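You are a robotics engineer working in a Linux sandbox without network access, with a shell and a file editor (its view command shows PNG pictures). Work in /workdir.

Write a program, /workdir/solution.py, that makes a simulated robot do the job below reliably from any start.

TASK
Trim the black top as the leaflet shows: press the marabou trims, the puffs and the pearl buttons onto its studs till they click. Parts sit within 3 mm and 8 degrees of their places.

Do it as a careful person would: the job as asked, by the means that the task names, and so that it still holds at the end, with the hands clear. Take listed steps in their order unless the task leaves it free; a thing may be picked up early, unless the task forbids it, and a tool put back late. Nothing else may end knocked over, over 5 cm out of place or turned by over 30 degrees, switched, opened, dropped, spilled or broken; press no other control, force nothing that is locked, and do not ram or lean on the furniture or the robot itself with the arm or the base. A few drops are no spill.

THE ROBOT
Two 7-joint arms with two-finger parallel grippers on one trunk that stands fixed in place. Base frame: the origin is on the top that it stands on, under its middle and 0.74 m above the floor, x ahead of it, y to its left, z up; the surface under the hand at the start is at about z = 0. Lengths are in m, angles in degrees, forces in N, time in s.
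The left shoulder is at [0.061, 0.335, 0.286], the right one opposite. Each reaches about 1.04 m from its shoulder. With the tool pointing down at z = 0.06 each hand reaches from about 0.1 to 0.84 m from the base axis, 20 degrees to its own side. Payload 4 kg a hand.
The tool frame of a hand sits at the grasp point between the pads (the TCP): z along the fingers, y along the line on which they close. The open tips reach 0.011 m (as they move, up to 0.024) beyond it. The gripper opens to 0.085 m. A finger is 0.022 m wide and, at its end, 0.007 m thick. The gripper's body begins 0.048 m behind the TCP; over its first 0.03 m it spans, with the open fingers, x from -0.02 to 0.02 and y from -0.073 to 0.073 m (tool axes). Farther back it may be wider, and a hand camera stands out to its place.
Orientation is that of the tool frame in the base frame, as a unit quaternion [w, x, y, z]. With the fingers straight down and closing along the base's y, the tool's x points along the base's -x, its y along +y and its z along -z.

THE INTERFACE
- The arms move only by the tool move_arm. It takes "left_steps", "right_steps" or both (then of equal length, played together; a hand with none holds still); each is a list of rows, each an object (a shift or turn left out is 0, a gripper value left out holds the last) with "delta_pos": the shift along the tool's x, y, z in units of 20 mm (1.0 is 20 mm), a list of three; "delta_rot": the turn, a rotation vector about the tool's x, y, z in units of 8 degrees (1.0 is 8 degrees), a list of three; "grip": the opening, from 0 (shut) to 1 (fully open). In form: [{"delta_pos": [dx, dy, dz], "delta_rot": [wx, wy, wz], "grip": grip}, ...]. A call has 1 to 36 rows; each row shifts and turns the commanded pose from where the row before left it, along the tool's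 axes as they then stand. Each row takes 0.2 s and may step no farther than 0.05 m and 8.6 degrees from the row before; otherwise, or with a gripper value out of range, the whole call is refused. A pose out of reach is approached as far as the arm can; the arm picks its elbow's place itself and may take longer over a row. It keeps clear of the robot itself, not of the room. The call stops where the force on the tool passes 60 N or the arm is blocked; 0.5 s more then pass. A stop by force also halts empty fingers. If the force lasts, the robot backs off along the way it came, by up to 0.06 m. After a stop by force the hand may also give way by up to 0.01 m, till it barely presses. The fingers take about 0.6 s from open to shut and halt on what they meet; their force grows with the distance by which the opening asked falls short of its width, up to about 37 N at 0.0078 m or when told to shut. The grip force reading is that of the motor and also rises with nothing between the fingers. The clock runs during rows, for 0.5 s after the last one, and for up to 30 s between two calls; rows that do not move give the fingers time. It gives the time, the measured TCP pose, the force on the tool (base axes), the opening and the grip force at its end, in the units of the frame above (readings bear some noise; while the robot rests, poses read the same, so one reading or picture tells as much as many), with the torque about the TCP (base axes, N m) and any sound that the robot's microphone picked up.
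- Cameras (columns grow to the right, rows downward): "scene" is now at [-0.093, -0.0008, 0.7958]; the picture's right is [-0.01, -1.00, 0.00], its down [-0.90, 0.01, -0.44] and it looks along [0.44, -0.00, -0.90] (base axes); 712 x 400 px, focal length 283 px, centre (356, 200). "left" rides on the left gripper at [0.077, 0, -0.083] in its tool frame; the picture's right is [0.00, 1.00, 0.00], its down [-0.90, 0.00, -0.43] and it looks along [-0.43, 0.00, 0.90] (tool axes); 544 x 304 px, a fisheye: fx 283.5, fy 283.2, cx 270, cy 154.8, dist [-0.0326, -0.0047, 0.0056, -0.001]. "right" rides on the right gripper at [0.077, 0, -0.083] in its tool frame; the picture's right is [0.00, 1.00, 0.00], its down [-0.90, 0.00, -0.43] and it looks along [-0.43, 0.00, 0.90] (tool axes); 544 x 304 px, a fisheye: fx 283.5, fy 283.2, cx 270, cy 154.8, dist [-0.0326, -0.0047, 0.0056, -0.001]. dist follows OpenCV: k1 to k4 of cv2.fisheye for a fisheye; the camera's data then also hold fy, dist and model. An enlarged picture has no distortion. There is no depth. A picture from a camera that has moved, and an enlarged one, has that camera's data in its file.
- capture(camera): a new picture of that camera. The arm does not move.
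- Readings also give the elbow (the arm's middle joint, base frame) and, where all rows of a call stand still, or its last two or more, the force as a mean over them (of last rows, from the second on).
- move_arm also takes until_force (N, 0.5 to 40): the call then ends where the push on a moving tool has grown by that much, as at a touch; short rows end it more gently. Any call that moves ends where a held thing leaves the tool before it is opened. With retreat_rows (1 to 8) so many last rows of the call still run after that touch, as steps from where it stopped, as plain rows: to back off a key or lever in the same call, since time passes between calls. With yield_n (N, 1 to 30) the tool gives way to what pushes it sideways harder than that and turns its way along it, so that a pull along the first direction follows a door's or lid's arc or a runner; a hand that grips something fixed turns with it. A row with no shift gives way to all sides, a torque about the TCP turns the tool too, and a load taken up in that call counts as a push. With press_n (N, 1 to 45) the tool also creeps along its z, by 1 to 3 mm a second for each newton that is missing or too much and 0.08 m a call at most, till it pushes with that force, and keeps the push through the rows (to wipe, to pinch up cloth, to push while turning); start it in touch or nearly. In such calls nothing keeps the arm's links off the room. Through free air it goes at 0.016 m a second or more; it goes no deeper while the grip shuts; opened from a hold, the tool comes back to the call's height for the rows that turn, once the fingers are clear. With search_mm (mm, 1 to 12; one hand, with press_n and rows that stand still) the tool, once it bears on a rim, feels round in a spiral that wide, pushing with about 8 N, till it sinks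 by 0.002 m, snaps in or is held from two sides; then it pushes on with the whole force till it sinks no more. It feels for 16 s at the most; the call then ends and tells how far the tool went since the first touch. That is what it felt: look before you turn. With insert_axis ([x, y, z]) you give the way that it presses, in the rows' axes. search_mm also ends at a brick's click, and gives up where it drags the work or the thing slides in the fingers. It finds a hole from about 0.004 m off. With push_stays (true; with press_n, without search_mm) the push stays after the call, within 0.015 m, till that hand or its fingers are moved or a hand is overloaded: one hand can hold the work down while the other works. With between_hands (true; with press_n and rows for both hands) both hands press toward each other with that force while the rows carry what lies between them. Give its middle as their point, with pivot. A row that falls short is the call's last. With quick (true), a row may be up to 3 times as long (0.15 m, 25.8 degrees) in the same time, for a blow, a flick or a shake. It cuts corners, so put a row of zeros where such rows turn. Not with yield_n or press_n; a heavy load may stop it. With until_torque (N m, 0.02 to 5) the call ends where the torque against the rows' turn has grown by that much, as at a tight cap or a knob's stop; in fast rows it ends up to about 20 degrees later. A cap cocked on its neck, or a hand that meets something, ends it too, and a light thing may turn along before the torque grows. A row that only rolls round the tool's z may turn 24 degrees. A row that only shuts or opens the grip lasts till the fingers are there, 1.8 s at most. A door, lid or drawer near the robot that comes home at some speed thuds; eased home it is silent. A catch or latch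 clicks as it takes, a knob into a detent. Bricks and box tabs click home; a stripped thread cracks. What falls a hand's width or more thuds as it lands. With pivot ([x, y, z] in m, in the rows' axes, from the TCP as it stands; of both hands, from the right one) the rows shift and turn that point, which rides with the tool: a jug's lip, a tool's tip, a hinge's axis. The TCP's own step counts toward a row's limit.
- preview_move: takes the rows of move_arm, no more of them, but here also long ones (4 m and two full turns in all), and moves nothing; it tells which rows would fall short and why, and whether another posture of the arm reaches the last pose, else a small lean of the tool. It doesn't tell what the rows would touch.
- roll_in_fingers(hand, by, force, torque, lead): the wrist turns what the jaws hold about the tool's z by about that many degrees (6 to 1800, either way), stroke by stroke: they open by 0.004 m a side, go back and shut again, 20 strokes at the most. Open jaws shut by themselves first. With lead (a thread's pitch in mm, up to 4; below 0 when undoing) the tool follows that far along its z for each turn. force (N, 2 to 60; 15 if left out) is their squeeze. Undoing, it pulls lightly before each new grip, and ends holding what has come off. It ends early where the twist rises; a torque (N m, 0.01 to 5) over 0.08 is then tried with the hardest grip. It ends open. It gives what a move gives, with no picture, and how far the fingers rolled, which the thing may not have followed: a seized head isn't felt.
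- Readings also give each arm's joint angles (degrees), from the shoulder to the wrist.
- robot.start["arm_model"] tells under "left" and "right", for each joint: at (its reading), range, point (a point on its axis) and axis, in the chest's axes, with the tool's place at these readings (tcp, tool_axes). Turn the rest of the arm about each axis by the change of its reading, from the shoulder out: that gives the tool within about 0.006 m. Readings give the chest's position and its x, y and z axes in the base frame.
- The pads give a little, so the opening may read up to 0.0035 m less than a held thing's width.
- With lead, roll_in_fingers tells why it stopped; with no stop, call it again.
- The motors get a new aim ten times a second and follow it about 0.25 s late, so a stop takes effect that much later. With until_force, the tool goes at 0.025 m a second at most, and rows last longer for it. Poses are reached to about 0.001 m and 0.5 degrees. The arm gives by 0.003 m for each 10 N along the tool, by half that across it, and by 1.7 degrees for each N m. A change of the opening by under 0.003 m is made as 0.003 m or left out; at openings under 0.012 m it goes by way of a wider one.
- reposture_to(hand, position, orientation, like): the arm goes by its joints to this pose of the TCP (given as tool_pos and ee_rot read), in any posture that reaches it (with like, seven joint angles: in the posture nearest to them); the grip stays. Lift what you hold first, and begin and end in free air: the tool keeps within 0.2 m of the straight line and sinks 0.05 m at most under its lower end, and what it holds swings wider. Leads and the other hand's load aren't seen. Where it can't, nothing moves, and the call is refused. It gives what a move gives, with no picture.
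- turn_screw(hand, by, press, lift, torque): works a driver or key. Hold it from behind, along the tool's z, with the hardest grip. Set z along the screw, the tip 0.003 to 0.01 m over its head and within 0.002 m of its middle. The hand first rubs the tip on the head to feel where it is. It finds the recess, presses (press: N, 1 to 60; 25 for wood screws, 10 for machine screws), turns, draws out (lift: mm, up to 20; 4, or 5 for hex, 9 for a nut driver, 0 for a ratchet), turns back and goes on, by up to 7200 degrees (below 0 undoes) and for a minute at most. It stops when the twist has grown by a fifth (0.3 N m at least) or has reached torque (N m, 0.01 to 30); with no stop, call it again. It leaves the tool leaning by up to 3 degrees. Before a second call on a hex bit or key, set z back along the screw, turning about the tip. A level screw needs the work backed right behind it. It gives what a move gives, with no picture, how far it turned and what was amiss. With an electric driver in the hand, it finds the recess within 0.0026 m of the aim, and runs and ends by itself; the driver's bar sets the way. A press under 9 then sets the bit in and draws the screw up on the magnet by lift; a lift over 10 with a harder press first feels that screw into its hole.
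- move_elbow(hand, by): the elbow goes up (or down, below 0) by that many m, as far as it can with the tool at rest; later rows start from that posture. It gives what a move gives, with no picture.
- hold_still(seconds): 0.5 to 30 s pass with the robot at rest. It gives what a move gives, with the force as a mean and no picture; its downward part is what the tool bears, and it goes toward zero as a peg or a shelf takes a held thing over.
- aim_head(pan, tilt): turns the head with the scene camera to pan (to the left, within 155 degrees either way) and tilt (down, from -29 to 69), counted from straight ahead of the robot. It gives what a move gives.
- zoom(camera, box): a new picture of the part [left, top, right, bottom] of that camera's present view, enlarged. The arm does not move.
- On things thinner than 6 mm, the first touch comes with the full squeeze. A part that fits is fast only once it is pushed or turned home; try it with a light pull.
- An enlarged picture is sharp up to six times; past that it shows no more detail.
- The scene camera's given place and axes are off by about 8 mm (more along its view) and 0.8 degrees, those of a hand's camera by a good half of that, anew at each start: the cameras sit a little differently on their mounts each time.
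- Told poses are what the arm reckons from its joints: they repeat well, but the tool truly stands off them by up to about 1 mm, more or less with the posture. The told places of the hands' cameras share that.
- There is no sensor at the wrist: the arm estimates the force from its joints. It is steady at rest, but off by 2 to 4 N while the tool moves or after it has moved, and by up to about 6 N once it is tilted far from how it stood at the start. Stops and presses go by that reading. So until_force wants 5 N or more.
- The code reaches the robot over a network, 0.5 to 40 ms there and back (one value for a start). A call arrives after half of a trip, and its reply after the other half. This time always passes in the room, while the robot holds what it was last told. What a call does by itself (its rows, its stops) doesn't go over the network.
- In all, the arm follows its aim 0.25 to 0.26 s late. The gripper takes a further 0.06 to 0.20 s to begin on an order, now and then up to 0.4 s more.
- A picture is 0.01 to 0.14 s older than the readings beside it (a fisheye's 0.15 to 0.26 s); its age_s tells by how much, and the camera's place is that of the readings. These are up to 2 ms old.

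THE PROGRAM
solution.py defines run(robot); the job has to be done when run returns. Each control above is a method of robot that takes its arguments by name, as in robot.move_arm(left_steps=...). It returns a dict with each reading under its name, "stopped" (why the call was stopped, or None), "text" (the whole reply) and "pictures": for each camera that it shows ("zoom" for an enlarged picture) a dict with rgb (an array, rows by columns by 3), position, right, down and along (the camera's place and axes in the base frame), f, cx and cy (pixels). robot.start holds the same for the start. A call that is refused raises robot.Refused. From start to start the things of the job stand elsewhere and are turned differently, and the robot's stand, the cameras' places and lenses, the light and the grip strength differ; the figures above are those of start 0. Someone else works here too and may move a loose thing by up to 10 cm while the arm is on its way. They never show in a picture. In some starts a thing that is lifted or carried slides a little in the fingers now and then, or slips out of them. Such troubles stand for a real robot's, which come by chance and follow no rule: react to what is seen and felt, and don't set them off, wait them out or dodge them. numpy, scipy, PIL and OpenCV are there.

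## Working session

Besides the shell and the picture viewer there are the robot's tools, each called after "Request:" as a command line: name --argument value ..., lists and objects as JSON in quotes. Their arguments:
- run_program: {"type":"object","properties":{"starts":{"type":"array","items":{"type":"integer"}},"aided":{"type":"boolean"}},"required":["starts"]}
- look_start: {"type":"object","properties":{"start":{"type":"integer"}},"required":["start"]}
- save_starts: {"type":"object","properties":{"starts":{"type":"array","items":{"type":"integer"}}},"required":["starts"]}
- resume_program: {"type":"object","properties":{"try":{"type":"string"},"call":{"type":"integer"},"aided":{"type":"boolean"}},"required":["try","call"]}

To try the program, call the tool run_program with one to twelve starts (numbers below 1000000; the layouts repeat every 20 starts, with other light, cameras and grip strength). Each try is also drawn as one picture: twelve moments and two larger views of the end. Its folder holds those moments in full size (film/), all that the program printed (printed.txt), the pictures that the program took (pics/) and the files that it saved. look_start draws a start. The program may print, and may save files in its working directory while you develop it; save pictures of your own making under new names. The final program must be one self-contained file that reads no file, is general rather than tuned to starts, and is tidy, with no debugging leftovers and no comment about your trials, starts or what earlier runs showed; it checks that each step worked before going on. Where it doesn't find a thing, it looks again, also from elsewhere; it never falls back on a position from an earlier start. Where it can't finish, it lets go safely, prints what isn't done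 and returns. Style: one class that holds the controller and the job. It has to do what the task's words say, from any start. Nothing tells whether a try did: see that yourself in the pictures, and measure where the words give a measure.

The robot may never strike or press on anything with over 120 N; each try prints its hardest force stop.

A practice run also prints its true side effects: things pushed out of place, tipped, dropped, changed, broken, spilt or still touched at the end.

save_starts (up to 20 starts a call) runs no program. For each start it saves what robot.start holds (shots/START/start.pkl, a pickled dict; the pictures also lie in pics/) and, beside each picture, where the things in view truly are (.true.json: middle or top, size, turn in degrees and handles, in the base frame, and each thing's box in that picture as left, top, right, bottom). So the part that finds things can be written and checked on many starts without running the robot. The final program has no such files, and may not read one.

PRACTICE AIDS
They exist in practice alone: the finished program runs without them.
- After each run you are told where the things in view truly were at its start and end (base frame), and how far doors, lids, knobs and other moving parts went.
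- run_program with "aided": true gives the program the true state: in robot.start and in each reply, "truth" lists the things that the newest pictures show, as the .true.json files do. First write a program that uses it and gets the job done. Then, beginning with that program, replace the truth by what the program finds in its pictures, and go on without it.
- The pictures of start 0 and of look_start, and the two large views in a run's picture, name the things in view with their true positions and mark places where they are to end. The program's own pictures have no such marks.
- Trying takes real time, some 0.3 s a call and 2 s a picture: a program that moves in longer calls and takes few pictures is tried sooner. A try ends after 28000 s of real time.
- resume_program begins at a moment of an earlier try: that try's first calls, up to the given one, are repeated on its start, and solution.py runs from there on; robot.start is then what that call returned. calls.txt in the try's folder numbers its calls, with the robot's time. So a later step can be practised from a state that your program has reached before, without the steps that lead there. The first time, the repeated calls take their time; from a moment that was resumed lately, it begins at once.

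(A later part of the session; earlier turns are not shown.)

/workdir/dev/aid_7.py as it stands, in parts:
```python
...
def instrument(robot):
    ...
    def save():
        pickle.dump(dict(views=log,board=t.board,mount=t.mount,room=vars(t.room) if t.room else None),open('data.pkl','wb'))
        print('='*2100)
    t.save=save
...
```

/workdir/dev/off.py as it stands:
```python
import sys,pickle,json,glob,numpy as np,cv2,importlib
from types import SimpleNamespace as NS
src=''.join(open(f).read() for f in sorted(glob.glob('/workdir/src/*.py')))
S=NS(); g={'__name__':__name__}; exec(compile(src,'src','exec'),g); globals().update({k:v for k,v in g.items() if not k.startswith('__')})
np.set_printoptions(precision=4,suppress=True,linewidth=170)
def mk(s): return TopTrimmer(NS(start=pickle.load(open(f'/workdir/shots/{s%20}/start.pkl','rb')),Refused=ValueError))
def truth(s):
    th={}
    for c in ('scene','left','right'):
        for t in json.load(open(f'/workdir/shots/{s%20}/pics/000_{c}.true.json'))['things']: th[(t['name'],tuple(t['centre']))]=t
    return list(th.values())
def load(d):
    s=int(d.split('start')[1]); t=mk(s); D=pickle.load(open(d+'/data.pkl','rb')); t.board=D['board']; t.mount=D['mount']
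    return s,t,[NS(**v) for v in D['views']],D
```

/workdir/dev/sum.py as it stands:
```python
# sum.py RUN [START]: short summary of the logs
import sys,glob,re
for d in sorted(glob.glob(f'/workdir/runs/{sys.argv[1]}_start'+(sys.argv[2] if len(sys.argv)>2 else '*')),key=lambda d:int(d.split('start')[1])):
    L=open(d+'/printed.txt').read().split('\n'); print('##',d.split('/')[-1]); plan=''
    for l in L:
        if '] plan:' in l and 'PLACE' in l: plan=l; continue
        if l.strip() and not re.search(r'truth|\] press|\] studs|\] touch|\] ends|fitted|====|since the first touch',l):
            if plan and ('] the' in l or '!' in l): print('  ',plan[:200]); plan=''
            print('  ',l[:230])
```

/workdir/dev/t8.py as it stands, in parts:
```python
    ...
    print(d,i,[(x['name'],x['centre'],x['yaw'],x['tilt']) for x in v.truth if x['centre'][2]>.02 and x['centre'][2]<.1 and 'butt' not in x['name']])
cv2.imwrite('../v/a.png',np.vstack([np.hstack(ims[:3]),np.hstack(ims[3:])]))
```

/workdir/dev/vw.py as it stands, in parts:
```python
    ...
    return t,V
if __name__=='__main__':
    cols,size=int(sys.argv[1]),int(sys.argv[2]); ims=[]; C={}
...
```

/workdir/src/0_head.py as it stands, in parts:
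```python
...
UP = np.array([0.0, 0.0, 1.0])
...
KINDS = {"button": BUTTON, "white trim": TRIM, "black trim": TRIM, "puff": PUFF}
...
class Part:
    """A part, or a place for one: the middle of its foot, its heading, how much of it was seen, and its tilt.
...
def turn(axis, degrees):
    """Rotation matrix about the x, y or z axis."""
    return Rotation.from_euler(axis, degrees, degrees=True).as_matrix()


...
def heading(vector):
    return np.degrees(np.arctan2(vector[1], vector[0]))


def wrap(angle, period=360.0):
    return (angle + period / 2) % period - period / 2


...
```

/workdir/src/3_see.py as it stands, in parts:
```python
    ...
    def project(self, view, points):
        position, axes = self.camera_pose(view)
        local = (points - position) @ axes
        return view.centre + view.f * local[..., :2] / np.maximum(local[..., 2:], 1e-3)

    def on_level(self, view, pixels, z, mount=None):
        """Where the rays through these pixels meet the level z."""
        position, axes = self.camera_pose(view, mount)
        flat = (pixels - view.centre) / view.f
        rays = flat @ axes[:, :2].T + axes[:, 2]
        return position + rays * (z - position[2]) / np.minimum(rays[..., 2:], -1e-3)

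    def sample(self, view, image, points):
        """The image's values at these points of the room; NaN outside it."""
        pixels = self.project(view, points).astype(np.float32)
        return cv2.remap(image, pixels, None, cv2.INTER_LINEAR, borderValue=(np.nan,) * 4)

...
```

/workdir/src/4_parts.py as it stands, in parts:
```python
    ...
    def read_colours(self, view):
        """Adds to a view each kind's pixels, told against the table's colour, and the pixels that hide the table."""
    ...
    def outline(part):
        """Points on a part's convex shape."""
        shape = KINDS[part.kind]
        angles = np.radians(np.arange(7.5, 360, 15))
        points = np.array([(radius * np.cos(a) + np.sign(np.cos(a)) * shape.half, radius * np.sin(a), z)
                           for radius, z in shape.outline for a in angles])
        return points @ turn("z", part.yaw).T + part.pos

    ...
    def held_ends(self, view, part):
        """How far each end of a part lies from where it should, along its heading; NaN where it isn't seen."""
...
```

```bash
cd /workdir; sed -i "s/'='\*2100/'='*2450/" dev/aid_7.py; python3 dev/sum.py 019 | uniq -c | cut -c5-
```

```text
  1 ## 019_start0
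  1    [ 154.4 s] plan: #29 button [ 0.6365 -0.3919  0.    ] yaw 0 tilt 0.0 -> [ 0.3963 -0.4201  0.    ] spot right [-10.   0.] along 0.007 keep 0.02
  1    All parts have clicked onto their studs.
  1 ## 019_start1
  1    [ 269.8 s] stray #46 white trim score 0.02 None
  1    [ 269.8 s] search #46 white trim
  1    [ 355.2 s] stray #57 white trim score 0.02 None
  1    [ 355.2 s] search #57 white trim
  1    [ 388.9 s] plan: #61 white trim [0.6555 0.48   0.    ] yaw 1 tilt 0.0 -> [0.4468 0.5593 0.    ] spot left [ 0. 26.] along 0.000 keep 0.008
  1    All parts have clicked onto their studs.
  1 ## 019_start3
  1    [ 157.7 s] plan: #29 button [ 0.2165 -0.4167  0.    ] yaw 0 tilt 0.0 -> [0.3458 0.3206 0.    ] spot left [-10.   0.] along 0.007 keep 0.02
  1    [ 373.6 s] plan: #52 white trim [0.0477 0.2057 0.    ] yaw 150 tilt 0.0 -> [0.3397 0.1176 0.0237] PLACE right [-17.   0.] along 0.003 keep 0.02
  1    [ 409.7 s] the white trim won't go on, and goes back for a new grip
 11    [ 429.6 s] not written
  1    [ 574.8 s] plan: #73 black trim [ 0.1677 -0.3126  0.    ] yaw 48 tilt 0.0 -> [ 0.3471 -0.3194  0.    ] spot left [-10.   0.] along 0.027 keep 0.02
  1    Not done: white trim.
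  1 ## 019_start9
  1    [ 340.6 s] plan: #50 white trim [0.1773 0.391  0.    ] yaw 86 tilt 0.0 -> [ 0.3255 -0.4805  0.    ] spot right [ 0. 14.] along -0.025 keep 0.02
  1    [ 450.4 s] plan: #59 black trim [ 0.5856 -0.3185  0.    ] yaw 20 tilt 0.0 -> [0.2564 0.1166 0.0237] PLACE right [0. 0.] along 0.000 keep 0.02
  1    [ 491.9 s] the black trim hasn't clicked
  1    [ 498.1 s] stray #66 black trim score 0.91 Part(kind='black trim', pos=array([0.2466, 0.1113, 0.0215]), yaw=np.float64(89.94198357064843), whole=1.0, tilt=None)
  1    [ 498.1 s] plan: #66 black trim [0.2466 0.1113 0.0215] yaw 90 tilt None -> [0.3264 0.4395 0.    ] spot left [0. 0.] along 0.000 keep 0.02
  1    [ 512.3 s] the fingers met something on their way round the black trim
  1    [ 516.4 s] stray #71 black trim score 0.91 Part(kind='black trim', pos=array([0.2466, 0.1113, 0.0215]), yaw=np.float64(89.94198357064843), whole=1.0, tilt=None)
  1    [ 516.4 s] plan: #71 black trim [0.2466 0.1113 0.0215] yaw 90 tilt None -> [0.3264 0.4395 0.    ] spot left [0. 0.] along 0.000 keep 0.02
  1    [ 534.0 s] the fingers met something on their way round the black trim
  1    [ 541.9 s] stray #76 black trim score 0.91 Part(kind='black trim', pos=array([0.2466, 0.1113, 0.0215]), yaw=np.float64(89.94198357064843), whole=1.0, tilt=None)
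  1    [ 541.9 s] plan: #76 black trim [0.2466 0.1113 0.0215] yaw 90 tilt None -> [0.4463 0.3194 0.    ] spot left [0. 0.] along 0.025 keep 0.02
  1    [ 556.1 s] the fingers met something on their way round the black trim
  1    [ 560.6 s] stray #81 black trim score 0.91 Part(kind='black trim', pos=array([0.2466, 0.1128, 0.0215]), yaw=np.float64(89.94198357064843), whole=1.0, tilt=None)
  1    [ 560.6 s] plan: #81 black trim [0.2466 0.1128 0.0215] yaw 90 tilt None -> [0.3264 0.4395 0.    ] spot left [0. 0.] along 0.025 keep 0.02
  1    [ 578.0 s] the fingers met something on their way round the black trim
  1    [ 585.5 s] stray #86 black trim score 0.91 Part(kind='black trim', pos=array([0.2466, 0.1113, 0.0215]), yaw=np.float64(89.94198357064843), whole=1.0, tilt=None)
  1    [ 585.5 s] plan: #86 black trim [0.2466 0.1113 0.0215] yaw 90 tilt None -> [0.3264 0.4395 0.    ] spot left [0. 0.] along -0.025 keep 0.02
  1    [ 599.1 s] the fingers met something on their way round the black trim
  1    [ 603.1 s] stray #91 black trim score 0.91 Part(kind='black trim', pos=array([0.2466, 0.1113, 0.0215]), yaw=np.float64(89.94198357064843), whole=1.0, tilt=None)
  1    [ 603.1 s] plan: #91 black trim [0.2466 0.1113 0.0215] yaw 90 tilt None -> [0.4463 0.3194 0.    ] spot left [0. 0.] along -0.025 keep 0.02
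  1    [ 620.5 s] the fingers met something on their way round the black trim
  1    [ 628.4 s] stray #96 black trim score 0.91 Part(kind='black trim', pos=array([0.2466, 0.1113, 0.0215]), yaw=np.float64(89.94198357064843), whole=1.0, tilt=None)
  1    [ 628.4 s] plan: #96 black trim [0.2466 0.1113 0.0215] yaw 90 tilt None -> [0.4463 0.3194 0.    ] spot left [0. 0.] along 0.042 keep 0.02
  1    [ 642.5 s] the fingers met something on their way round the black trim
  1    [ 646.9 s] stray #101 black trim score 0.91 Part(kind='black trim', pos=array([0.2466, 0.1113, 0.0215]), yaw=np.float64(89.94198357064843), whole=1.0, tilt=None)
  1    [ 646.9 s] plan: #101 black trim [0.2466 0.1113 0.0215] yaw 90 tilt None -> [0.4463 0.3194 0.    ] spot left [0. 0.] along 0.042 keep 0.02
  1          ! move_arm 666.1 ['heard: pop']
  1    [ 744.0 s] plan: #109 black trim [ 0.3701 -0.336   0.    ] yaw 107 tilt 0.0 -> [ 0.2562 -0.0004  0.0237] PLACE right [0. 0.] along 0.000 keep 0.02
  1          ! move_arm 763.9 ['stopped in row 27 (right hand): the held thing left the tool; the commanded pose is now the measured one']
  1    [ 765.9 s] the black trim has slipped out of the fingers
  1    [ 770.7 s] stray #115 black trim score 0.96 Part(kind='black trim', pos=array([ 0.2777, -0.0675,  0.0215]), yaw=np.float64(50.941983570648425), whole=1.0, tilt=None)
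  1    [ 770.7 s] plan: #115 black trim [ 0.2777 -0.0675  0.0215] yaw 51 tilt None -> [ 0.3656 -0.3205  0.    ] spot right [0. 0.] along 0.000 keep 0.02
  1    [ 786.6 s] the fingers met something on their way round the black trim
  1    [ 792.7 s] stray #120 black trim score 0.96 Part(kind='black trim', pos=array([ 0.2762, -0.069 ,  0.0215]), yaw=np.float64(50.941983570648425), whole=1.0, tilt=None)
  1    [ 792.7 s] plan: #120 black trim [ 0.2762 -0.069   0.0215] yaw 51 tilt None -> [ 0.3656 -0.3205  0.    ] spot right [0. 0.] along 0.025 keep 0.02
  1    [ 808.5 s] the fingers met something on their way round the black trim
  1    [ 814.6 s] stray #125 black trim score 0.96 Part(kind='black trim', pos=array([ 0.2762, -0.0675,  0.0215]), yaw=np.float64(50.941983570648425), whole=1.0, tilt=None)
  1    [ 814.6 s] plan: #125 black trim [ 0.2762 -0.0675  0.0215] yaw 51 tilt None -> [ 0.3656 -0.3205  0.    ] spot right [0. 0.] along -0.025 keep 0.02
  1    [ 830.6 s] the fingers met something on their way round the black trim
  1    [ 836.7 s] stray #130 black trim score 0.96 Part(kind='black trim', pos=array([ 0.2762, -0.0675,  0.0215]), yaw=np.float64(50.941983570648425), whole=1.0, tilt=None)
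  1    [ 836.7 s] plan: #130 black trim [ 0.2762 -0.0675  0.0215] yaw 51 tilt None -> [ 0.3656 -0.3205  0.    ] spot right [0. 0.] along 0.042 keep 0.02
  1    [ 852.5 s] the fingers met something on their way round the black trim
  1    [ 858.6 s] stray #135 black trim score 0.96 Part(kind='black trim', pos=array([ 0.2762, -0.0675,  0.0215]), yaw=np.float64(50.941983570648425), whole=1.0, tilt=None)
  1    [ 858.6 s] plan: #135 black trim [ 0.2762 -0.0675  0.0215] yaw 51 tilt None -> [ 0.3656 -0.3205  0.    ] spot right [0. 0.] along -0.042 keep 0.02
  1    [ 874.1 s] the fingers met something on their way round the black trim
  1    [ 880.2 s] stray #140 black trim score 0.95 Part(kind='black trim', pos=array([ 0.2762, -0.0675,  0.0215]), yaw=np.float64(50.941983570648425), whole=1.0, tilt=None)
  1    [ 880.2 s] plan: #140 black trim [ 0.2762 -0.0675  0.0215] yaw 51 tilt None -> [ 0.3656 -0.3205  0.    ] spot left [0. 0.] along 0.000 keep 0.02
  1    [ 895.5 s] the fingers met something on their way round the black trim
  1    [ 901.2 s] stray #145 black trim score 0.94 Part(kind='black trim', pos=array([ 0.2747, -0.066 ,  0.0215]), yaw=np.float64(50.941983570648425), whole=1.0, tilt=None)
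  1    [ 901.2 s] plan: #145 black trim [ 0.2747 -0.066   0.0215] yaw 51 tilt None -> [ 0.3656 -0.3205  0.    ] spot left [0. 0.] along 0.000 keep 0.02
  1    [ 917.9 s] the fingers met something on their way round the black trim
  1    [ 925.1 s] stray #150 black trim score 0.94 Part(kind='black trim', pos=array([ 0.2747, -0.0645,  0.0215]), yaw=np.float64(50.941983570648425), whole=1.0, tilt=None)
  1    [ 925.1 s] plan: #150 black trim [ 0.2747 -0.0645  0.0215] yaw 51 tilt None -> [ 0.3656 -0.3205  0.    ] spot left [0. 0.] along 0.025 keep 0.02
  1          ! move_arm 940.7 ['stopped in row 3 (left hand): the held thing left the tool; the commanded pose is now the measured one']
  1    [ 942.6 s] the black trim has slipped out of the fingers
  1    [ 949.6 s] stray #154 black trim score 0.94 Part(kind='black trim', pos=array([ 0.2732, -0.063 ,  0.0215]), yaw=np.float64(50.941983570648425), whole=1.0, tilt=None)
  1    [ 949.6 s] plan: #154 black trim [ 0.2732 -0.063   0.0215] yaw 51 tilt None -> [ 0.3656 -0.3205  0.    ] spot right [0. 0.] along 0.000 keep 0.02
  1    [ 964.8 s] the fingers met something on their way round the black trim
  1    [ 970.1 s] stray #159 black trim score 0.94 Part(kind='black trim', pos=array([ 0.2732, -0.0615,  0.0215]), yaw=np.float64(50.941983570648425), whole=1.0, tilt=None)
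  1    [ 970.1 s] plan: #159 black trim [ 0.2732 -0.0615  0.0215] yaw 51 tilt None -> [ 0.3656 -0.3205  0.    ] spot right [0. 0.] along 0.025 keep 0.02
  1    [ 985.2 s] the fingers met something on their way round the black trim
  1    [ 990.5 s] stray #167 black trim score 0.07 None
 11    [ 990.5 s] not written
  1    Not done: black trim, black trim.
  1 ## 019_start11
  1    [ 513.5 s] plan: #71 black trim [ 0.6285 -0.2483  0.    ] yaw 169 tilt 0.0 -> [ 0.4878 -0.3593  0.    ] spot right [ 0. 26.] along 0.000 keep 0.008
  1    [ 542.9 s] plan: #73 black trim [ 0.4878 -0.3593  0.    ] yaw 169 tilt 0.0 -> [ 0.2578 -0.1167  0.0237] PLACE right [0. 0.] along 0.000 keep 0.02
  1    [ 592.5 s] the black trim hasn't clicked
  1    [ 600.4 s] stray #80 black trim score 0.95 Part(kind='black trim', pos=array([ 0.2673, -0.1099,  0.0215]), yaw=np.float64(93.09016224350307), whole=1.0, tilt=None)
  1    [ 600.4 s] plan: #80 black trim [ 0.2673 -0.1099  0.0215] yaw 93 tilt None -> [ 0.3678 -0.3195  0.    ] spot right [0. 0.] along 0.000 keep 0.02
  1    [ 616.4 s] the fingers met something on their way round the black trim
  1    [ 622.4 s] stray #85 black trim score 0.94 Part(kind='black trim', pos=array([ 0.2673, -0.1113,  0.0215]), yaw=np.float64(93.09016224350307), whole=1.0, tilt=None)
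  1    [ 622.4 s] plan: #85 black trim [ 0.2673 -0.1113  0.0215] yaw 93 tilt None -> [ 0.3678 -0.3195  0.    ] spot right [0. 0.] along 0.000 keep 0.02
  1    [ 640.1 s] the fingers met something on their way round the black trim
  1    [ 648.5 s] stray #90 black trim score 0.93 Part(kind='black trim', pos=array([ 0.2673, -0.1113,  0.0215]), yaw=np.float64(93.09016224350307), whole=1.0, tilt=None)
  1    [ 648.5 s] plan: #90 black trim [ 0.2673 -0.1113  0.0215] yaw 93 tilt None -> [ 0.3678 -0.3195  0.    ] spot right [0. 0.] along 0.025 keep 0.02
  8    [ 674.9 s] not written
  1    [ 722.7 s] plan: #101 puff [0.1552 0.2663 0.    ] yaw 0 tilt 0.0 -> [0.3668 0.2805 0.    ] spot right [-10.   0.] along 0.002 keep 0.02
  1    Not done: black trim.
  1 ## 019_start12
  1    [ 326.4 s] plan: #50 white trim [0.1668 0.2227 0.    ] yaw 24 tilt 0.0 -> [0.3667 0.3993 0.    ] spot right [-17.   0.] along 0.028 keep 0.02
  1    [ 668.2 s] plan: #87 puff [0.6853 0.261  0.    ] yaw 0 tilt 0.0 -> [0.4866 0.3192 0.    ] spot left [-25.   0.] along 0.009 keep 0.008
  1    [ 629.4 s] plan: #80 puff [0.4022 0.2818 0.    ] yaw 0 tilt 0.0 -> [ 0.5048 -0.0958  0.0237] PLACE left [0. 0.] along 0.000 keep 0.02
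  1          ! move_arm 692.4 ['stopped in row 6 (left hand): the held thing left the tool; the commanded pose is now the measured one']
  1    [ 694.3 s] the puff has slipped out of the fingers
  1    [ 701.0 s] stray #92 puff score 0.03 None
 10    [ 701.0 s] not written
  1    Not done: puff.
```

```bash
cd /workdir; awk '/373.6 s/,/429.6 s/' runs/019_start3/printed.txt | cut -c1-200; echo; awk '/ 450.4 s/,/516.4 s/' runs/019_start9/printed.txt | cut -c1-200; echo;  awk '/ 542.9 s/,/ 674.9 s/' runs/019_start11/printed.txt | cut -c1-200
```

```text
[ 373.6 s] plan: #52 white trim [0.0477 0.2057 0.    ] yaw 150 tilt 0.0 -> [0.3397 0.1176 0.0237] PLACE right [-17.   0.] along 0.003 keep 0.02
      #53 truth u trim [0.049, 0.205, 0.01] in tool [ 5. -1. 17.] yaw -31.0 tilt 0 z [0.0, 0.019]
[ 388.3 s] ends [ nan -0.2]
      #54 truth u trim [0.049, 0.205, 0.01] in tool [ 6. -1. 17.] yaw -31.0 tilt 0 z [0.0, 0.019]
[ 390.6 s] ends [-5.2  0.6]
      #55 truth u trim [0.34, 0.116, 0.058] in tool [ 5. -0. 18.] yaw -90.0 tilt 0 z [0.048, 0.067]
[ 404.7 s] studs [ 0.4 -0.2 -0. ]
[ 409.7 s] the white trim won't go on, and goes back for a new grip
[ 429.6 s] not written

[ 450.4 s] plan: #59 black trim [ 0.5856 -0.3185  0.    ] yaw 20 tilt 0.0 -> [0.2564 0.1166 0.0237] PLACE right [0. 0.] along 0.000 keep 0.02
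      #60 truth u trim [0.586, -0.318, 0.01] in tool [-2.  1. 18.] yaw -160.0 tilt 0 z [0.0, 0.019]
[ 461.1 s] ends [-0.6  nan]
      #61 truth u trim [0.586, -0.317, 0.01] in tool [-2. -0. 18.] yaw -160.0 tilt 0 z [0.0, 0.019]
[ 463.1 s] ends [-0.8  nan]
      #62 truth u trim [0.255, 0.114, 0.056] in tool [-2. -0. 18.] yaw -90.0 tilt 0 z [0.046, 0.066]
[ 471.7 s] studs [-0.2  0.3 -0. ]
[ 479.9 s] press 15 : [0.2569 0.1189 0.0516] F [-2.2, -2.4, 15.2] gap 0.0221 fast False []
[ 481.6 s] press 25 : [0.2569 0.119  0.0515] F [-2.7, -5.4, 27.2] gap 0.0221 fast False []
[ 483.3 s] press 35 : [0.2565 0.1189 0.0506] F [-3.4, -4.4, 35.7] gap 0.0221 fast True ['snap']
[ 485.0 s] press 5 : [0.2565 0.1189 0.0506] F [-1.0, 2.6, 5.2] gap 0.0221 fast True []
[ 491.9 s] the black trim hasn't clicked
[ 498.1 s] stray #66 black trim score 0.91 Part(kind='black trim', pos=array([0.2466, 0.1113, 0.0215]), yaw=np.float64(89.94198357064843), whole=1.0, tilt=None)
[ 498.1 s] plan: #66 black trim [0.2466 0.1113 0.0215] yaw 90 tilt None -> [0.3264 0.4395 0.    ] spot left [0. 0.] along 0.000 keep 0.02
[ 512.3 s] the fingers met something on their way round the black trim
[ 516.4 s] stray #71 black trim score 0.91 Part(kind='black trim', pos=array([0.2466, 0.1113, 0.0215]), yaw=np.float64(89.94198357064843), whole=1.0, tilt=None)

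[ 542.9 s] plan: #73 black trim [ 0.4878 -0.3593  0.    ] yaw 169 tilt 0.0 -> [ 0.2578 -0.1167  0.0237] PLACE right [0. 0.] along 0.000 keep 0.02
      #74 truth u trim [0.486, -0.36, 0.01] in tool [-0.  0. 17.] yaw 169.0 tilt 0 z [0.0, 0.019]
[ 552.5 s] ends [-0.6  4.2]
      #75 truth u trim [0.486, -0.36, 0.01] in tool [-0.  0. 17.] yaw 169.0 tilt 0 z [0.0, 0.019]
[ 554.7 s] ends [-0.8  4.4]
      #76 truth u trim [0.258, -0.118, 0.057] in tool [ 0. -0. 18.] yaw 90.0 tilt 1 z [0.047, 0.067]
[ 560.5 s] studs [0. 0. 0.]
[ 567.8 s] press 15 : [ 0.2598 -0.1139  0.0532] F [0.6, -2.6, 15.7] gap 0.022 fast False []
      ! move_arm 583.0 ['the right tool went since the first touch: [0.0176, 0.0024, -0.0047]']
[ 583.0 s] press 15 {'search_mm': 4}: [ 0.2774 -0.1116  0.0486] F [-2.3, -0.7, 5.8] gap 0.022 fast False []
[ 584.8 s] press 5 : [ 0.2774 -0.1115  0.0486] F [-0.8, -0.7, 3.3] gap 0.022 fast False []
[ 592.5 s] the black trim hasn't clicked
[ 600.4 s] stray #80 black trim score 0.95 Part(kind='black trim', pos=array([ 0.2673, -0.1099,  0.0215]), yaw=np.float64(93.09016224350307), whole=1.0, tilt=None)
[ 600.4 s] plan: #80 black trim [ 0.2673 -0.1099  0.0215] yaw 93 tilt None -> [ 0.3678 -0.3195  0.    ] spot right [0. 0.] along 0.000 keep 0.02
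[ 616.4 s] the fingers met something on their way round the black trim
[ 622.4 s] stray #85 black trim score 0.94 Part(kind='black trim', pos=array([ 0.2673, -0.1113,  0.0215]), yaw=np.float64(93.09016224350307), whole=1.0, tilt=None)
[ 622.4 s] plan: #85 black trim [ 0.2673 -0.1113  0.0215] yaw 93 tilt None -> [ 0.3678 -0.3195  0.    ] spot right [0. 0.] along 0.000 keep 0.02
[ 640.1 s] the fingers met something on their way round the black trim
[ 648.5 s] stray #90 black trim score 0.93 Part(kind='black trim', pos=array([ 0.2673, -0.1113,  0.0215]), yaw=np.float64(93.09016224350307), whole=1.0, tilt=None)
[ 648.5 s] plan: #90 black trim [ 0.2673 -0.1113  0.0215] yaw 93 tilt None -> [ 0.3678 -0.3195  0.    ] spot right [0. 0.] along 0.025 keep 0.02
[ 674.9 s] not written
```

```bash
cd /workdir/dev; python3 vw.py 4 400 019s3:53,54,54m,55 019s9:60,61,61m,62 019s11:74,75,75m,76; cd ..; grep -n -A8 -E "^ *[0-9]+.* 404\.[0-9]" runs/019_start3/calls.txt | cut -c1-260 | head -20; head -5 runs/019_start3/calls.txt | cut -c1-300
```

```text
019s3 54m []
019s9 61m [('black trim', [0.588, -0.3158], 20, np.float64(1.0))]
019s11 75m [('black trim', [0.4865, -0.3594], 169, np.float64(1.0))]
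237:237 404.7 s hold_still
238:238 404.8 s zoom
239-239 405.6 s move_arm
240-240 407.3 s move_arm
241-241 408.7 s move_arm
242-242 409.7 s hold_still
243-243 417.4 s move_arm
244-244 422.0 s move_arm
245-245 427.5 s move_arm
246-246 428.4 s move_arm
1 0.1 s zoom
2 8.1 s reposture_to
3 16.0 s reposture_to
4 22.5 s reposture_to
5 23.5 s hold_still
```

View /workdir/v/a.png

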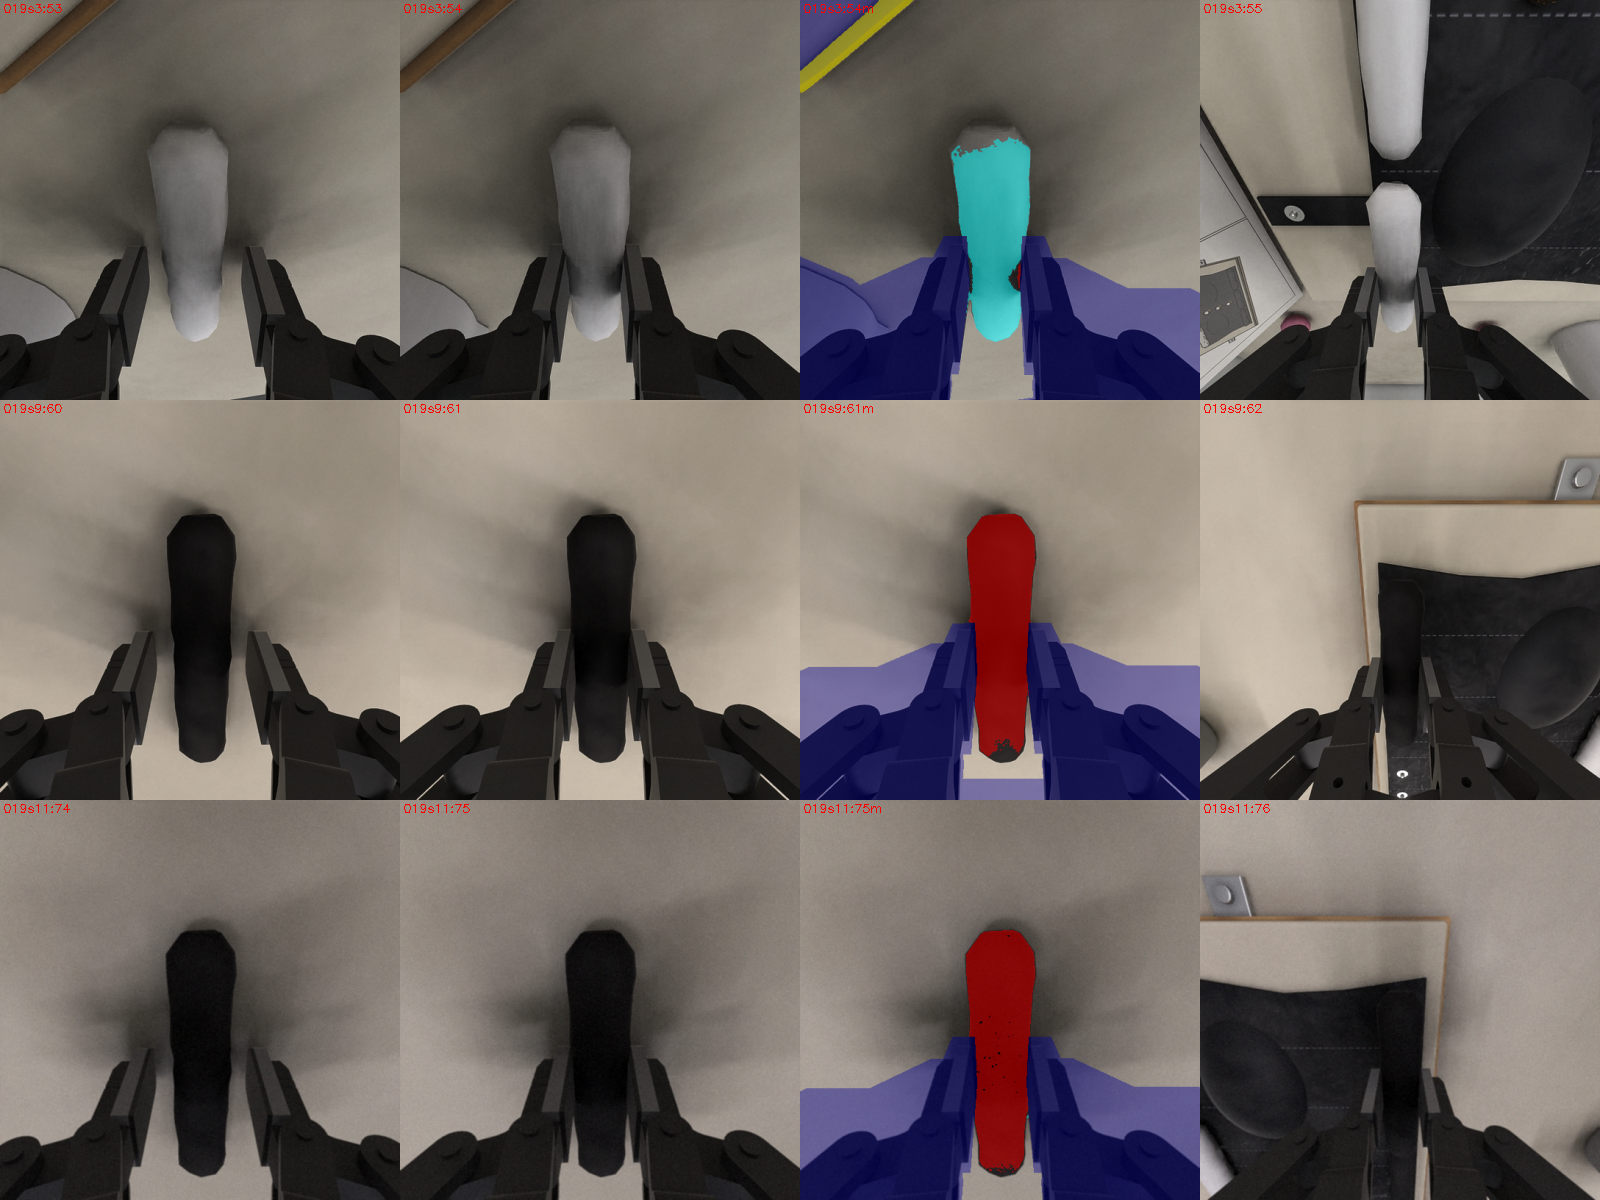

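```bash
cd /workdir; for s in 0 12; do grep -E "plan:|press" runs/019_start$s/printed.txt | awk '/plan:/{p=($0~/trim/); if(p) printf "\n%s %s %s: ",$5,$6,$(NF-7); next} p{match($0,/press [0-9]+/); f=substr($0,RSTART+6,RLENGTH-6); match($0,/0\.0[0-9]* *\] F/); z=substr($0,RSTART,RLENGTH-3); printf "%s@%s%s ",f,z,($0~/snap/?"S":"") ($0~/pop/?"P":"")}'; done; echo; sed -n '/ 485.0 s/,+12p' runs/019_start9/calls.txt; python3 - <<'EOF'
import pickle
for s,i,near in ((9,114,(0.277,-0.07)),(12,91,(0.68,0.27)),(11,79,(.27,-.11)),(11,99,(.36,-.32)),(9,166,(.44,.32))):
    D=pickle.load(open(f'/workdir/runs/019_start{s}/data.pkl','rb'))
    for v in D['views'][i-2:i+1]:
        print(s,[(x['name'],x['centre'],x['yaw'],x['tilt'],x['foot_top_z']) for x in v['truth'] if abs(x['centre'][0]-near[0])+abs(x['centre'][1]-near[1])<.03])
EOF
```

```text
#38 white PLACE: 15@0.052  25@0.051 S 5@0.051  20@0.0651 35@0.065  5@0.0653 20@0.0651 35@0.0651 5@0.0654 
#45 white PLACE: 15@0.0508 25@0.0507 35@0.0499S 5@0.0499 20@0.0653 35@0.0652 5@0.0654 20@0.0653 35@0.0652 5@0.0656 
#52 white PLACE: 15@0.0522 25@0.0512S 5@0.0512 20@0.0674 35@0.0673 5@0.0676 20@0.0675 35@0.0673 5@0.0676 
#59 black PLACE: 15@0.0516 25@0.0504S 5@0.0504 20@0.0657 35@0.0656 5@0.0655 20@0.0655 35@0.0654 5@0.0655 
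#66 black PLACE: 15@0.0517 25@0.0507S 5@0.0507 20@0.0669 35@0.0667 5@0.0669 20@0.0665 35@0.0663 5@0.0666 
#73 black PLACE: 15@0.0513 25@0.0503S 5@0.0503 20@0.0668 35@0.0667 5@0.0668 20@0.0669 35@0.0667 5@0.0666 
#36 white PLACE: 15@0.0523 25@0.0513S 5@0.0513 20@0.0657 35@0.0656 5@0.0655 20@0.0656 35@0.0655 5@0.0658 
#43 white PLACE: 15@0.0511 25@0.0501S 5@0.0501 20@0.0656 35@0.0655 5@0.0655 20@0.0655 35@0.0654 5@0.0655 
#50 white spot: 
#52 white PLACE: 15@0.0512 25@0.0502S 5@0.0502 20@0.0653 35@0.0652 5@0.0657 20@0.0655 35@0.0654 5@0.0656 
#59 black PLACE: 15@0.0513 25@0.0512 35@0.0504S 5@0.0504 20@0.0652 35@0.0651 5@0.0653 20@0.065  35@0.0649 5@0.0653 
#66 black PLACE: 15@0.0537 15@0.0524 25@0.05  S 5@0.05   20@0.0652 35@0.0651 5@0.0652 20@0.0651 35@0.065  5@0.0652 
#73 black PLACE: 15@0.0508 25@0.0507 35@0.0496S 5@0.0495 20@0.0655 35@0.0655 5@0.0656 20@0.0655 35@0.0655 5@0.0655 
293 485.0 s move_arm
294 486.3 s move_arm
295 487.0 s move_arm
296 488.1 s move_arm
297 489.1 s move_arm
298 490.8 s move_arm
299 491.9 s move_arm
300 492.7 s reposture_to
301 498.1 s reposture_to
302 498.1 s zoom
303 498.1 s zoom
304 498.1 s zoom
305 501.1 s move_arm
9 [('marabou trim', [0.283, -0.078, 0.031], -127.0, 0, [0.022, 0.041])]
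9 [('marabou trim', [0.283, -0.078, 0.031], -127.0, 0, [0.022, 0.041])]
9 [('marabou trim', [0.283, -0.078, 0.031], -127.0, 0, [0.022, 0.041])]
12 [('marabou puff', [0.678, 0.27, 0.014], -76.0, 0, [0.0, 0.028])]
12 [('marabou puff', [0.678, 0.27, 0.014], -76.0, 0, [0.0, 0.028])]
12 [('marabou puff', [0.678, 0.27, 0.014], -76.0, 0, [0.0, 0.028])]
11 [('marabou trim', [0.277, -0.111, 0.031], 94.0, 0, [0.022, 0.041])]
11 [('marabou trim', [0.277, -0.111, 0.031], 94.0, 0, [0.022, 0.041])]
11 [('marabou trim', [0.277, -0.111, 0.031], 94.0, 0, [0.022, 0.041])]
11 [('marabou trim', [0.365, -0.321, 0.01], 93.0, 0, [0.0, 0.019])]
11 [('marabou trim', [0.365, -0.321, 0.01], 93.0, 0, [0.0, 0.019])]
11 [('marabou trim', [0.365, -0.321, 0.01], 93.0, 0, [0.0, 0.019])]
9 [('marabou trim', [0.439, 0.324, 0.01], -91.0, 0, [0.0, 0.019])]
9 [('marabou trim', [0.439, 0.324, 0.01], -91.0, 0, [0.0, 0.019])]
9 [('marabou trim', [0.439, 0.324, 0.01], -91.0, 0, [0.0, 0.019])]
```

```bash
cd /workdir/dev; cat > t11.py <<'EOF'
# ends measure at grip against truth
from off import *
def cases():
    for d in sorted(glob.glob('/workdir/runs/01[139]_start*')+glob.glob('/workdir/runs/02*_start*')):
        try: s,t,V,D=load(d)
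        except Exception: continue
        t.room=NS(**D['room'])
        for u in V[1:7]: t.read_colours(u)
        for i,v in enumerate(V):
            if v.camera=='scene' or not v.truth: continue
            p,R,gap=v.tools[v.camera]
            for x in v.truth:
                c=np.array(x['centre']); q=R.T@(c-p)
                if 'top' in x['name'][-4:] or 'leaf' in x['name'] or c[2]>.016 or x['tilt']>3 or abs(q[1])>.006 or not .005<q[2]<.026 or abs(q[0])>.05: continue
                k='button' if 'button' in x['name'] else 'puff' if 'puff' in x['name'] else None
                if not k:
                    b=t.sample(v,v.rgb.mean(axis=2).astype('f4'),(c+R[:,0]*.02)[None,None])[0,0]; k='white trim' if b>45 else 'black trim'
                yaw=heading(R[:,0]) if not KINDS[k].half else x['yaw']+wrap(heading(R[:,0])-x['yaw'],360)-wrap(heading(R[:,0])-x['yaw'],180)
                yield d[14:].replace('_start','s'),i,t,v,Part(k,np.r_[c[:2],0],yaw),gap
def edge_ends(self,view,part,w=(1,3,3)):
    facing = turn("z", part.yaw)
    middle = part.pos + UP * KINDS[part.kind].waist
    along = (self.on_level(view, self.project(view, self.outline(part)), middle[2]) - middle) @ facing[:, 0]
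    L=np.log(view.rgb.astype('f4')+6); im=np.dstack([L.mean(axis=2)*w[0],(L[...,0]-L[...,1])*w[1],(L[...,2]-L[...,1])*w[2]])
    outward=np.arange(-0.007,0.0071,0.0002); ends=[]; st=[]
    for end in (along.max(),along.min()):
        grid=np.stack(np.meshgrid(end+np.sign(end)*outward,np.linspace(-.003,.003,25),[0.],indexing='ij'),axis=-1)[:,:,0]
        pr=self.sample(view,im,grid@facing.T+middle).mean(axis=1)
        g=np.linalg.norm(ndimage.gaussian_filter1d(pr,3,axis=0,order=1,mode='nearest'),axis=1)
        ends.append(np.sign(end)*outward[np.nan_to_num(g).argmax()]); st.append(np.nan_to_num(g).max()*7.5)
    return np.array(ends),np.array(st)
if __name__=='__main__':
    C=list(cases()); pickle.dump([(a,i,p.kind) for a,i,t,v,p,g in C],open('/tmp/c.pkl','wb'))
    for k in KINDS:
        rows=[]
        for a,i,t,v,p,g in C:
            if p.kind!=k: continue
            e0=t.held_ends(v,p); e1,st=edge_ends(t,v,p); rows.append(np.r_[e0*1e3,e1*1e3,st])
            if np.abs(e1).max()>.0022: print(a,i,k,rows[-1].round(2),round(g,3))
        r=np.array(rows); print(k,len(r),'median',np.nanmedian(r,0).round(2),'sd',np.nanstd(r,0).round(2),'nan',np.isnan(r).sum(0),'min',np.nanmin(r,0).round(2))
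EOF
python3 t11.py
```

```text
011s1 14 button [ 0.2   1.   -0.6   2.2   1.55  0.77] 0.036
011s1 15 button [ 0.6   1.2  -0.2   2.6   1.5   0.78] 0.02
011s1 21 button [ 0.2   1.   -0.4   2.6   1.47  0.82] 0.02
011s1 24 button [ 0.4   0.8  -0.6   2.4   1.41  0.81] 0.036
011s1 25 button [ 0.4   0.8  -0.6   2.2   1.41  0.82] 0.02
011s11 14 button [-0.2   1.   -0.8   2.2   1.63  0.71] 0.036
011s3 14 button [-0.    0.8  -0.6   2.2   1.8   0.96] 0.036
011s3 18 button [-1.   -0.6  -6.6   1.4   1.57  1.55] 0.036
011s3 19 button [-0.4   0.   -6.2   1.8   1.94  1.62] 0.02
013s1 14 button [ 0.6   1.2  -0.4   2.6   1.51  0.82] 0.036
013s1 15 button [ 0.6   1.2  -0.4   2.6   1.49  0.81] 0.02
013s1 18 button [ 0.2   1.   -0.6   2.4   1.51  0.85] 0.036
013s1 19 button [1.   2.   0.2  3.2  1.43 0.81] 0.02
013s3 18 button [-0.8  -0.2  -6.4   1.6   1.84  1.6 ] 0.036
013s3 19 button [-0.6  -0.2  -6.2   1.8   1.97  1.59] 0.02
013s3 22 button [-0.2    nan -1.2   5.    1.81  0.18] 0.036
013s3 23 button [-0.4    nan -1.    5.2   1.87  0.26] 0.02
013s7 14 button [ 0.6   1.2  -0.4   2.6   1.46  0.9 ] 0.036
013s7 15 button [ 0.4   1.   -0.4   2.4   1.43  0.91] 0.02
013s9 14 button [ 0.4   1.   -0.4   2.6   1.49  1.21] 0.036
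013s9 15 button [ 0.4   1.   -0.4   2.6   1.48  1.22] 0.019
013s9 19 button [ 0.4   0.8  -0.4   2.4   1.5   1.26] 0.02
019s0 17 button [-1.2  -1.   -2.4   0.4   1.55  0.86] 0.02
019s0 32 button [-0.    0.8  -0.6   2.2   1.55  0.83] 0.037
019s1 16 button [ 0.4   1.2  -0.4   2.6   1.52  0.74] 0.036
019s1 17 button [ 0.8   1.4  -0.2   2.8   1.5   0.74] 0.02
019s1 24 button [ 0.4   1.   -0.4   2.6   1.47  0.79] 0.02
019s3 23 button [-0.8  -0.4  -6.4   1.6   1.81  1.57] 0.036
019s3 24 button [-0.6  -0.2  -6.2   1.8   1.94  1.59] 0.02
019s9 16 button [ 0.6   1.2  -6.8   2.8   1.67  1.14] 0.036
019s9 17 button [ 1.    1.4  -6.6   3.    2.21  1.22] 0.02
019s9 24 button [ 0.8   1.6  -6.4   3.    1.86  0.92] 0.019
019s9 30 button [ 0.2   0.8  -0.4   2.4   1.6   0.98] 0.037
button 108 median [-0.2   0.4  -1.    1.4   1.56  0.82] sd [0.56 0.63 1.58 1.   0.16 0.32] nan [ 0 20  0  0  0  0] min [-1.4  -1.2  -6.8  -0.8   1.32  0.08]
011s0 30 white trim [-4.2  -3.6  -2.6  -3.4   0.38  0.15] 0.038
011s0 31 white trim [-4.4  -3.   -2.6  -2.8   0.37  0.14] 0.022
011s11 36 white trim [-2.8   1.4   3.6   1.2   0.37  0.11] 0.037
011s11 37 white trim [-2.6   1.2   4.    0.6   0.36  0.1 ] 0.022
011s3 30 white trim [  nan -1.   -2.4  -1.    0.37  0.14] 0.036
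011s3 50 white trim [  nan -0.4  -2.2  -0.2   0.34  0.14] 0.036
011s3 54 white trim [  nan -1.2  -2.4  -1.    0.36  0.14] 0.036
011s3 62 white trim [  nan -2.2  -2.4  -2.    0.34  0.14] 0.036
011s3 66 white trim [  nan -2.6  -2.4  -2.2   0.35  0.14] 0.036
013s0 37 white trim [-1.8  -1.4  -2.6  -1.6   0.34  0.11] 0.038
013s0 38 white trim [-1.6  -1.2  -2.2  -2.    0.37  0.1 ] 0.022
013s11 37 white trim [-2.6   1.4   4.2   1.    0.38  0.12] 0.037
013s11 38 white trim [-2.4   1.4   4.2   1.    0.36  0.12] 0.022
013s12 48 white trim [-2.8  -3.2  -2.8  -2.8   0.3   0.16] 0.039
013s3 47 white trim [  nan -1.8  -2.2  -1.6   0.36  0.14] 0.039
013s7 26 white trim [-1.6  -2.8  -2.4  -3.    0.46  0.16] 0.038
013s7 27 white trim [-1.4  -2.6  -2.4  -2.8   0.45  0.15] 0.022
013s7 35 white trim [-3.2  -0.8   3.2   0.4   0.26  0.11] 0.022
013s9 37 white trim [-2.6  -3.2  -2.6  -3.    0.36  0.2 ] 0.038
013s9 38 white trim [-2.8  -3.2  -2.6  -2.8   0.44  0.19] 0.022
019s0 53 white trim [-2.2  -0.8  -2.4  -0.4   0.35  0.1 ] 0.038
019s0 54 white trim [-2.2  -1.2  -2.8  -1.4   0.31  0.11] 0.022
019s11 51 white trim [-2.6   1.    4.2   0.8   0.39  0.12] 0.038
019s11 52 white trim [-2.4   0.8   4.    0.4   0.33  0.13] 0.022
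019s12 51 white trim [-5.4  -3.8  -3.2  -3.4   0.28  0.11] 0.038
019s3 53 white trim [  nan -2.4  -3.   -2.2   0.38  0.15] 0.038
019s3 54 white trim [  nan -2.2  -2.2  -1.8   0.38  0.14] 0.022
white trim 133 median [-0.7  -0.4  -0.6  -0.6   0.43  0.2 ] sd [1.4  1.18 1.56 1.1  0.08 0.05] nan [15  0  0  0  0  0] min [-5.4  -3.8  -3.2  -3.4   0.18  0.1 ]
011s1 55 black trim [-1.   -1.8  -0.8  -2.6   1.2   1.26] 0.038
011s3 74 black trim [-1.2  -2.   -1.   -2.4   1.32  1.05] 0.038
011s3 75 black trim [-1.   -1.6  -0.6  -2.4   1.29  0.82] 0.022
013s11 58 black trim [0.6   nan 0.4  7.   1.12 0.  ] 0.03
013s14 49 black trim [-0.     nan -0.    2.6   1.36  0.04] 0.03
013s14 50 black trim [ 0.2    nan -0.    6.    1.32  0.04] 0.022
black trim 140 median [-0.    0.4  -0.   -0.6   1.22  1.  ] sd [0.63 1.48 0.62 1.28 0.12 0.21] nan [ 0 16  0  0  0  0] min [-1.2  -2.   -1.   -2.6   0.79  0.  ]
011s11 76 puff [-2.4  -1.6  -2.2  -1.8   1.25  1.  ] 0.035
013s12 113 puff [-2.   -3.2  -1.6  -3.    1.28  0.56] 0.05
013s12 114 puff [-2.6  -4.   -2.   -3.6   1.29  0.5 ] 0.035
019s11 102 puff [-2.8  -2.4  -2.6  -2.6   1.33  0.93] 0.051
019s12 88 puff [-2.6  -5.2  -2.   -5.2   1.26  0.46] 0.042
puff 110 median [-0.8  -1.   -0.8  -1.    1.09  1.12] sd [0.71 1.13 0.67 1.09 0.06 0.12] nan [0 0 0 0 0 0] min [-2.8  -5.2  -2.6  -5.2   0.92  0.46]
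```

```bash
cd /workdir/dev; cat > t12.py <<'EOF'
from t11 import *
want=sys.argv[1:]; ims=[]
for a,i,t,v,p,g in cases():
    if f'{a}:{i}' not in want: continue
    im=v.rgb[...,::-1].astype('f4'); im=np.clip(im*140/np.median(im),0,255).astype('u1'); im=cv2.resize(im,None,fx=1.5,fy=1.5)
    px=(t.project(v,t.outline(p))+.5)*1.5-.5; cv2.polylines(im,[(cv2.convexHull(px.astype('f4'))*16).astype('i4')],True,(0,0,255),1,cv2.LINE_AA,4)
    im=im[100:,280:540].copy(); cv2.putText(im,f'{a}:{i}',(3,12),0,.5,(0,0,255)); ims.append(im)
    pp,R,_=v.tools[v.camera]; print(a,i,v.camera,p.pos,round(p.yaw),(R[:,2]).round(2))
cv2.imwrite('../v/a.png',np.hstack(ims))
EOF
python3 t12.py 011s0:30 011s11:36 013s7:26 013s9:37 013s7:35 019s12:51 019s11:75
```

```text
011s0 30 right [0.073 0.143 0.   ] -21 [-0.27  0.1  -0.96]
011s11 36 left [0.202 0.428 0.   ] 2 [-0.29 -0.01 -0.96]
013s7 26 left [0.539 0.43  0.   ] -118 [ 0.  0. -1.]
013s7 35 left [0.236 0.4   0.   ] 6 [-0.29 -0.04 -0.96]
013s9 37 left [0.309 0.481 0.   ] 41 [ 0.  0. -1.]
019s11 75 right [ 0.486 -0.36   0.   ] 349 [-0. -0. -1.]
019s12 51 right [0.167 0.224 0.   ] -336 [-0.27 -0.12 -0.96]
```

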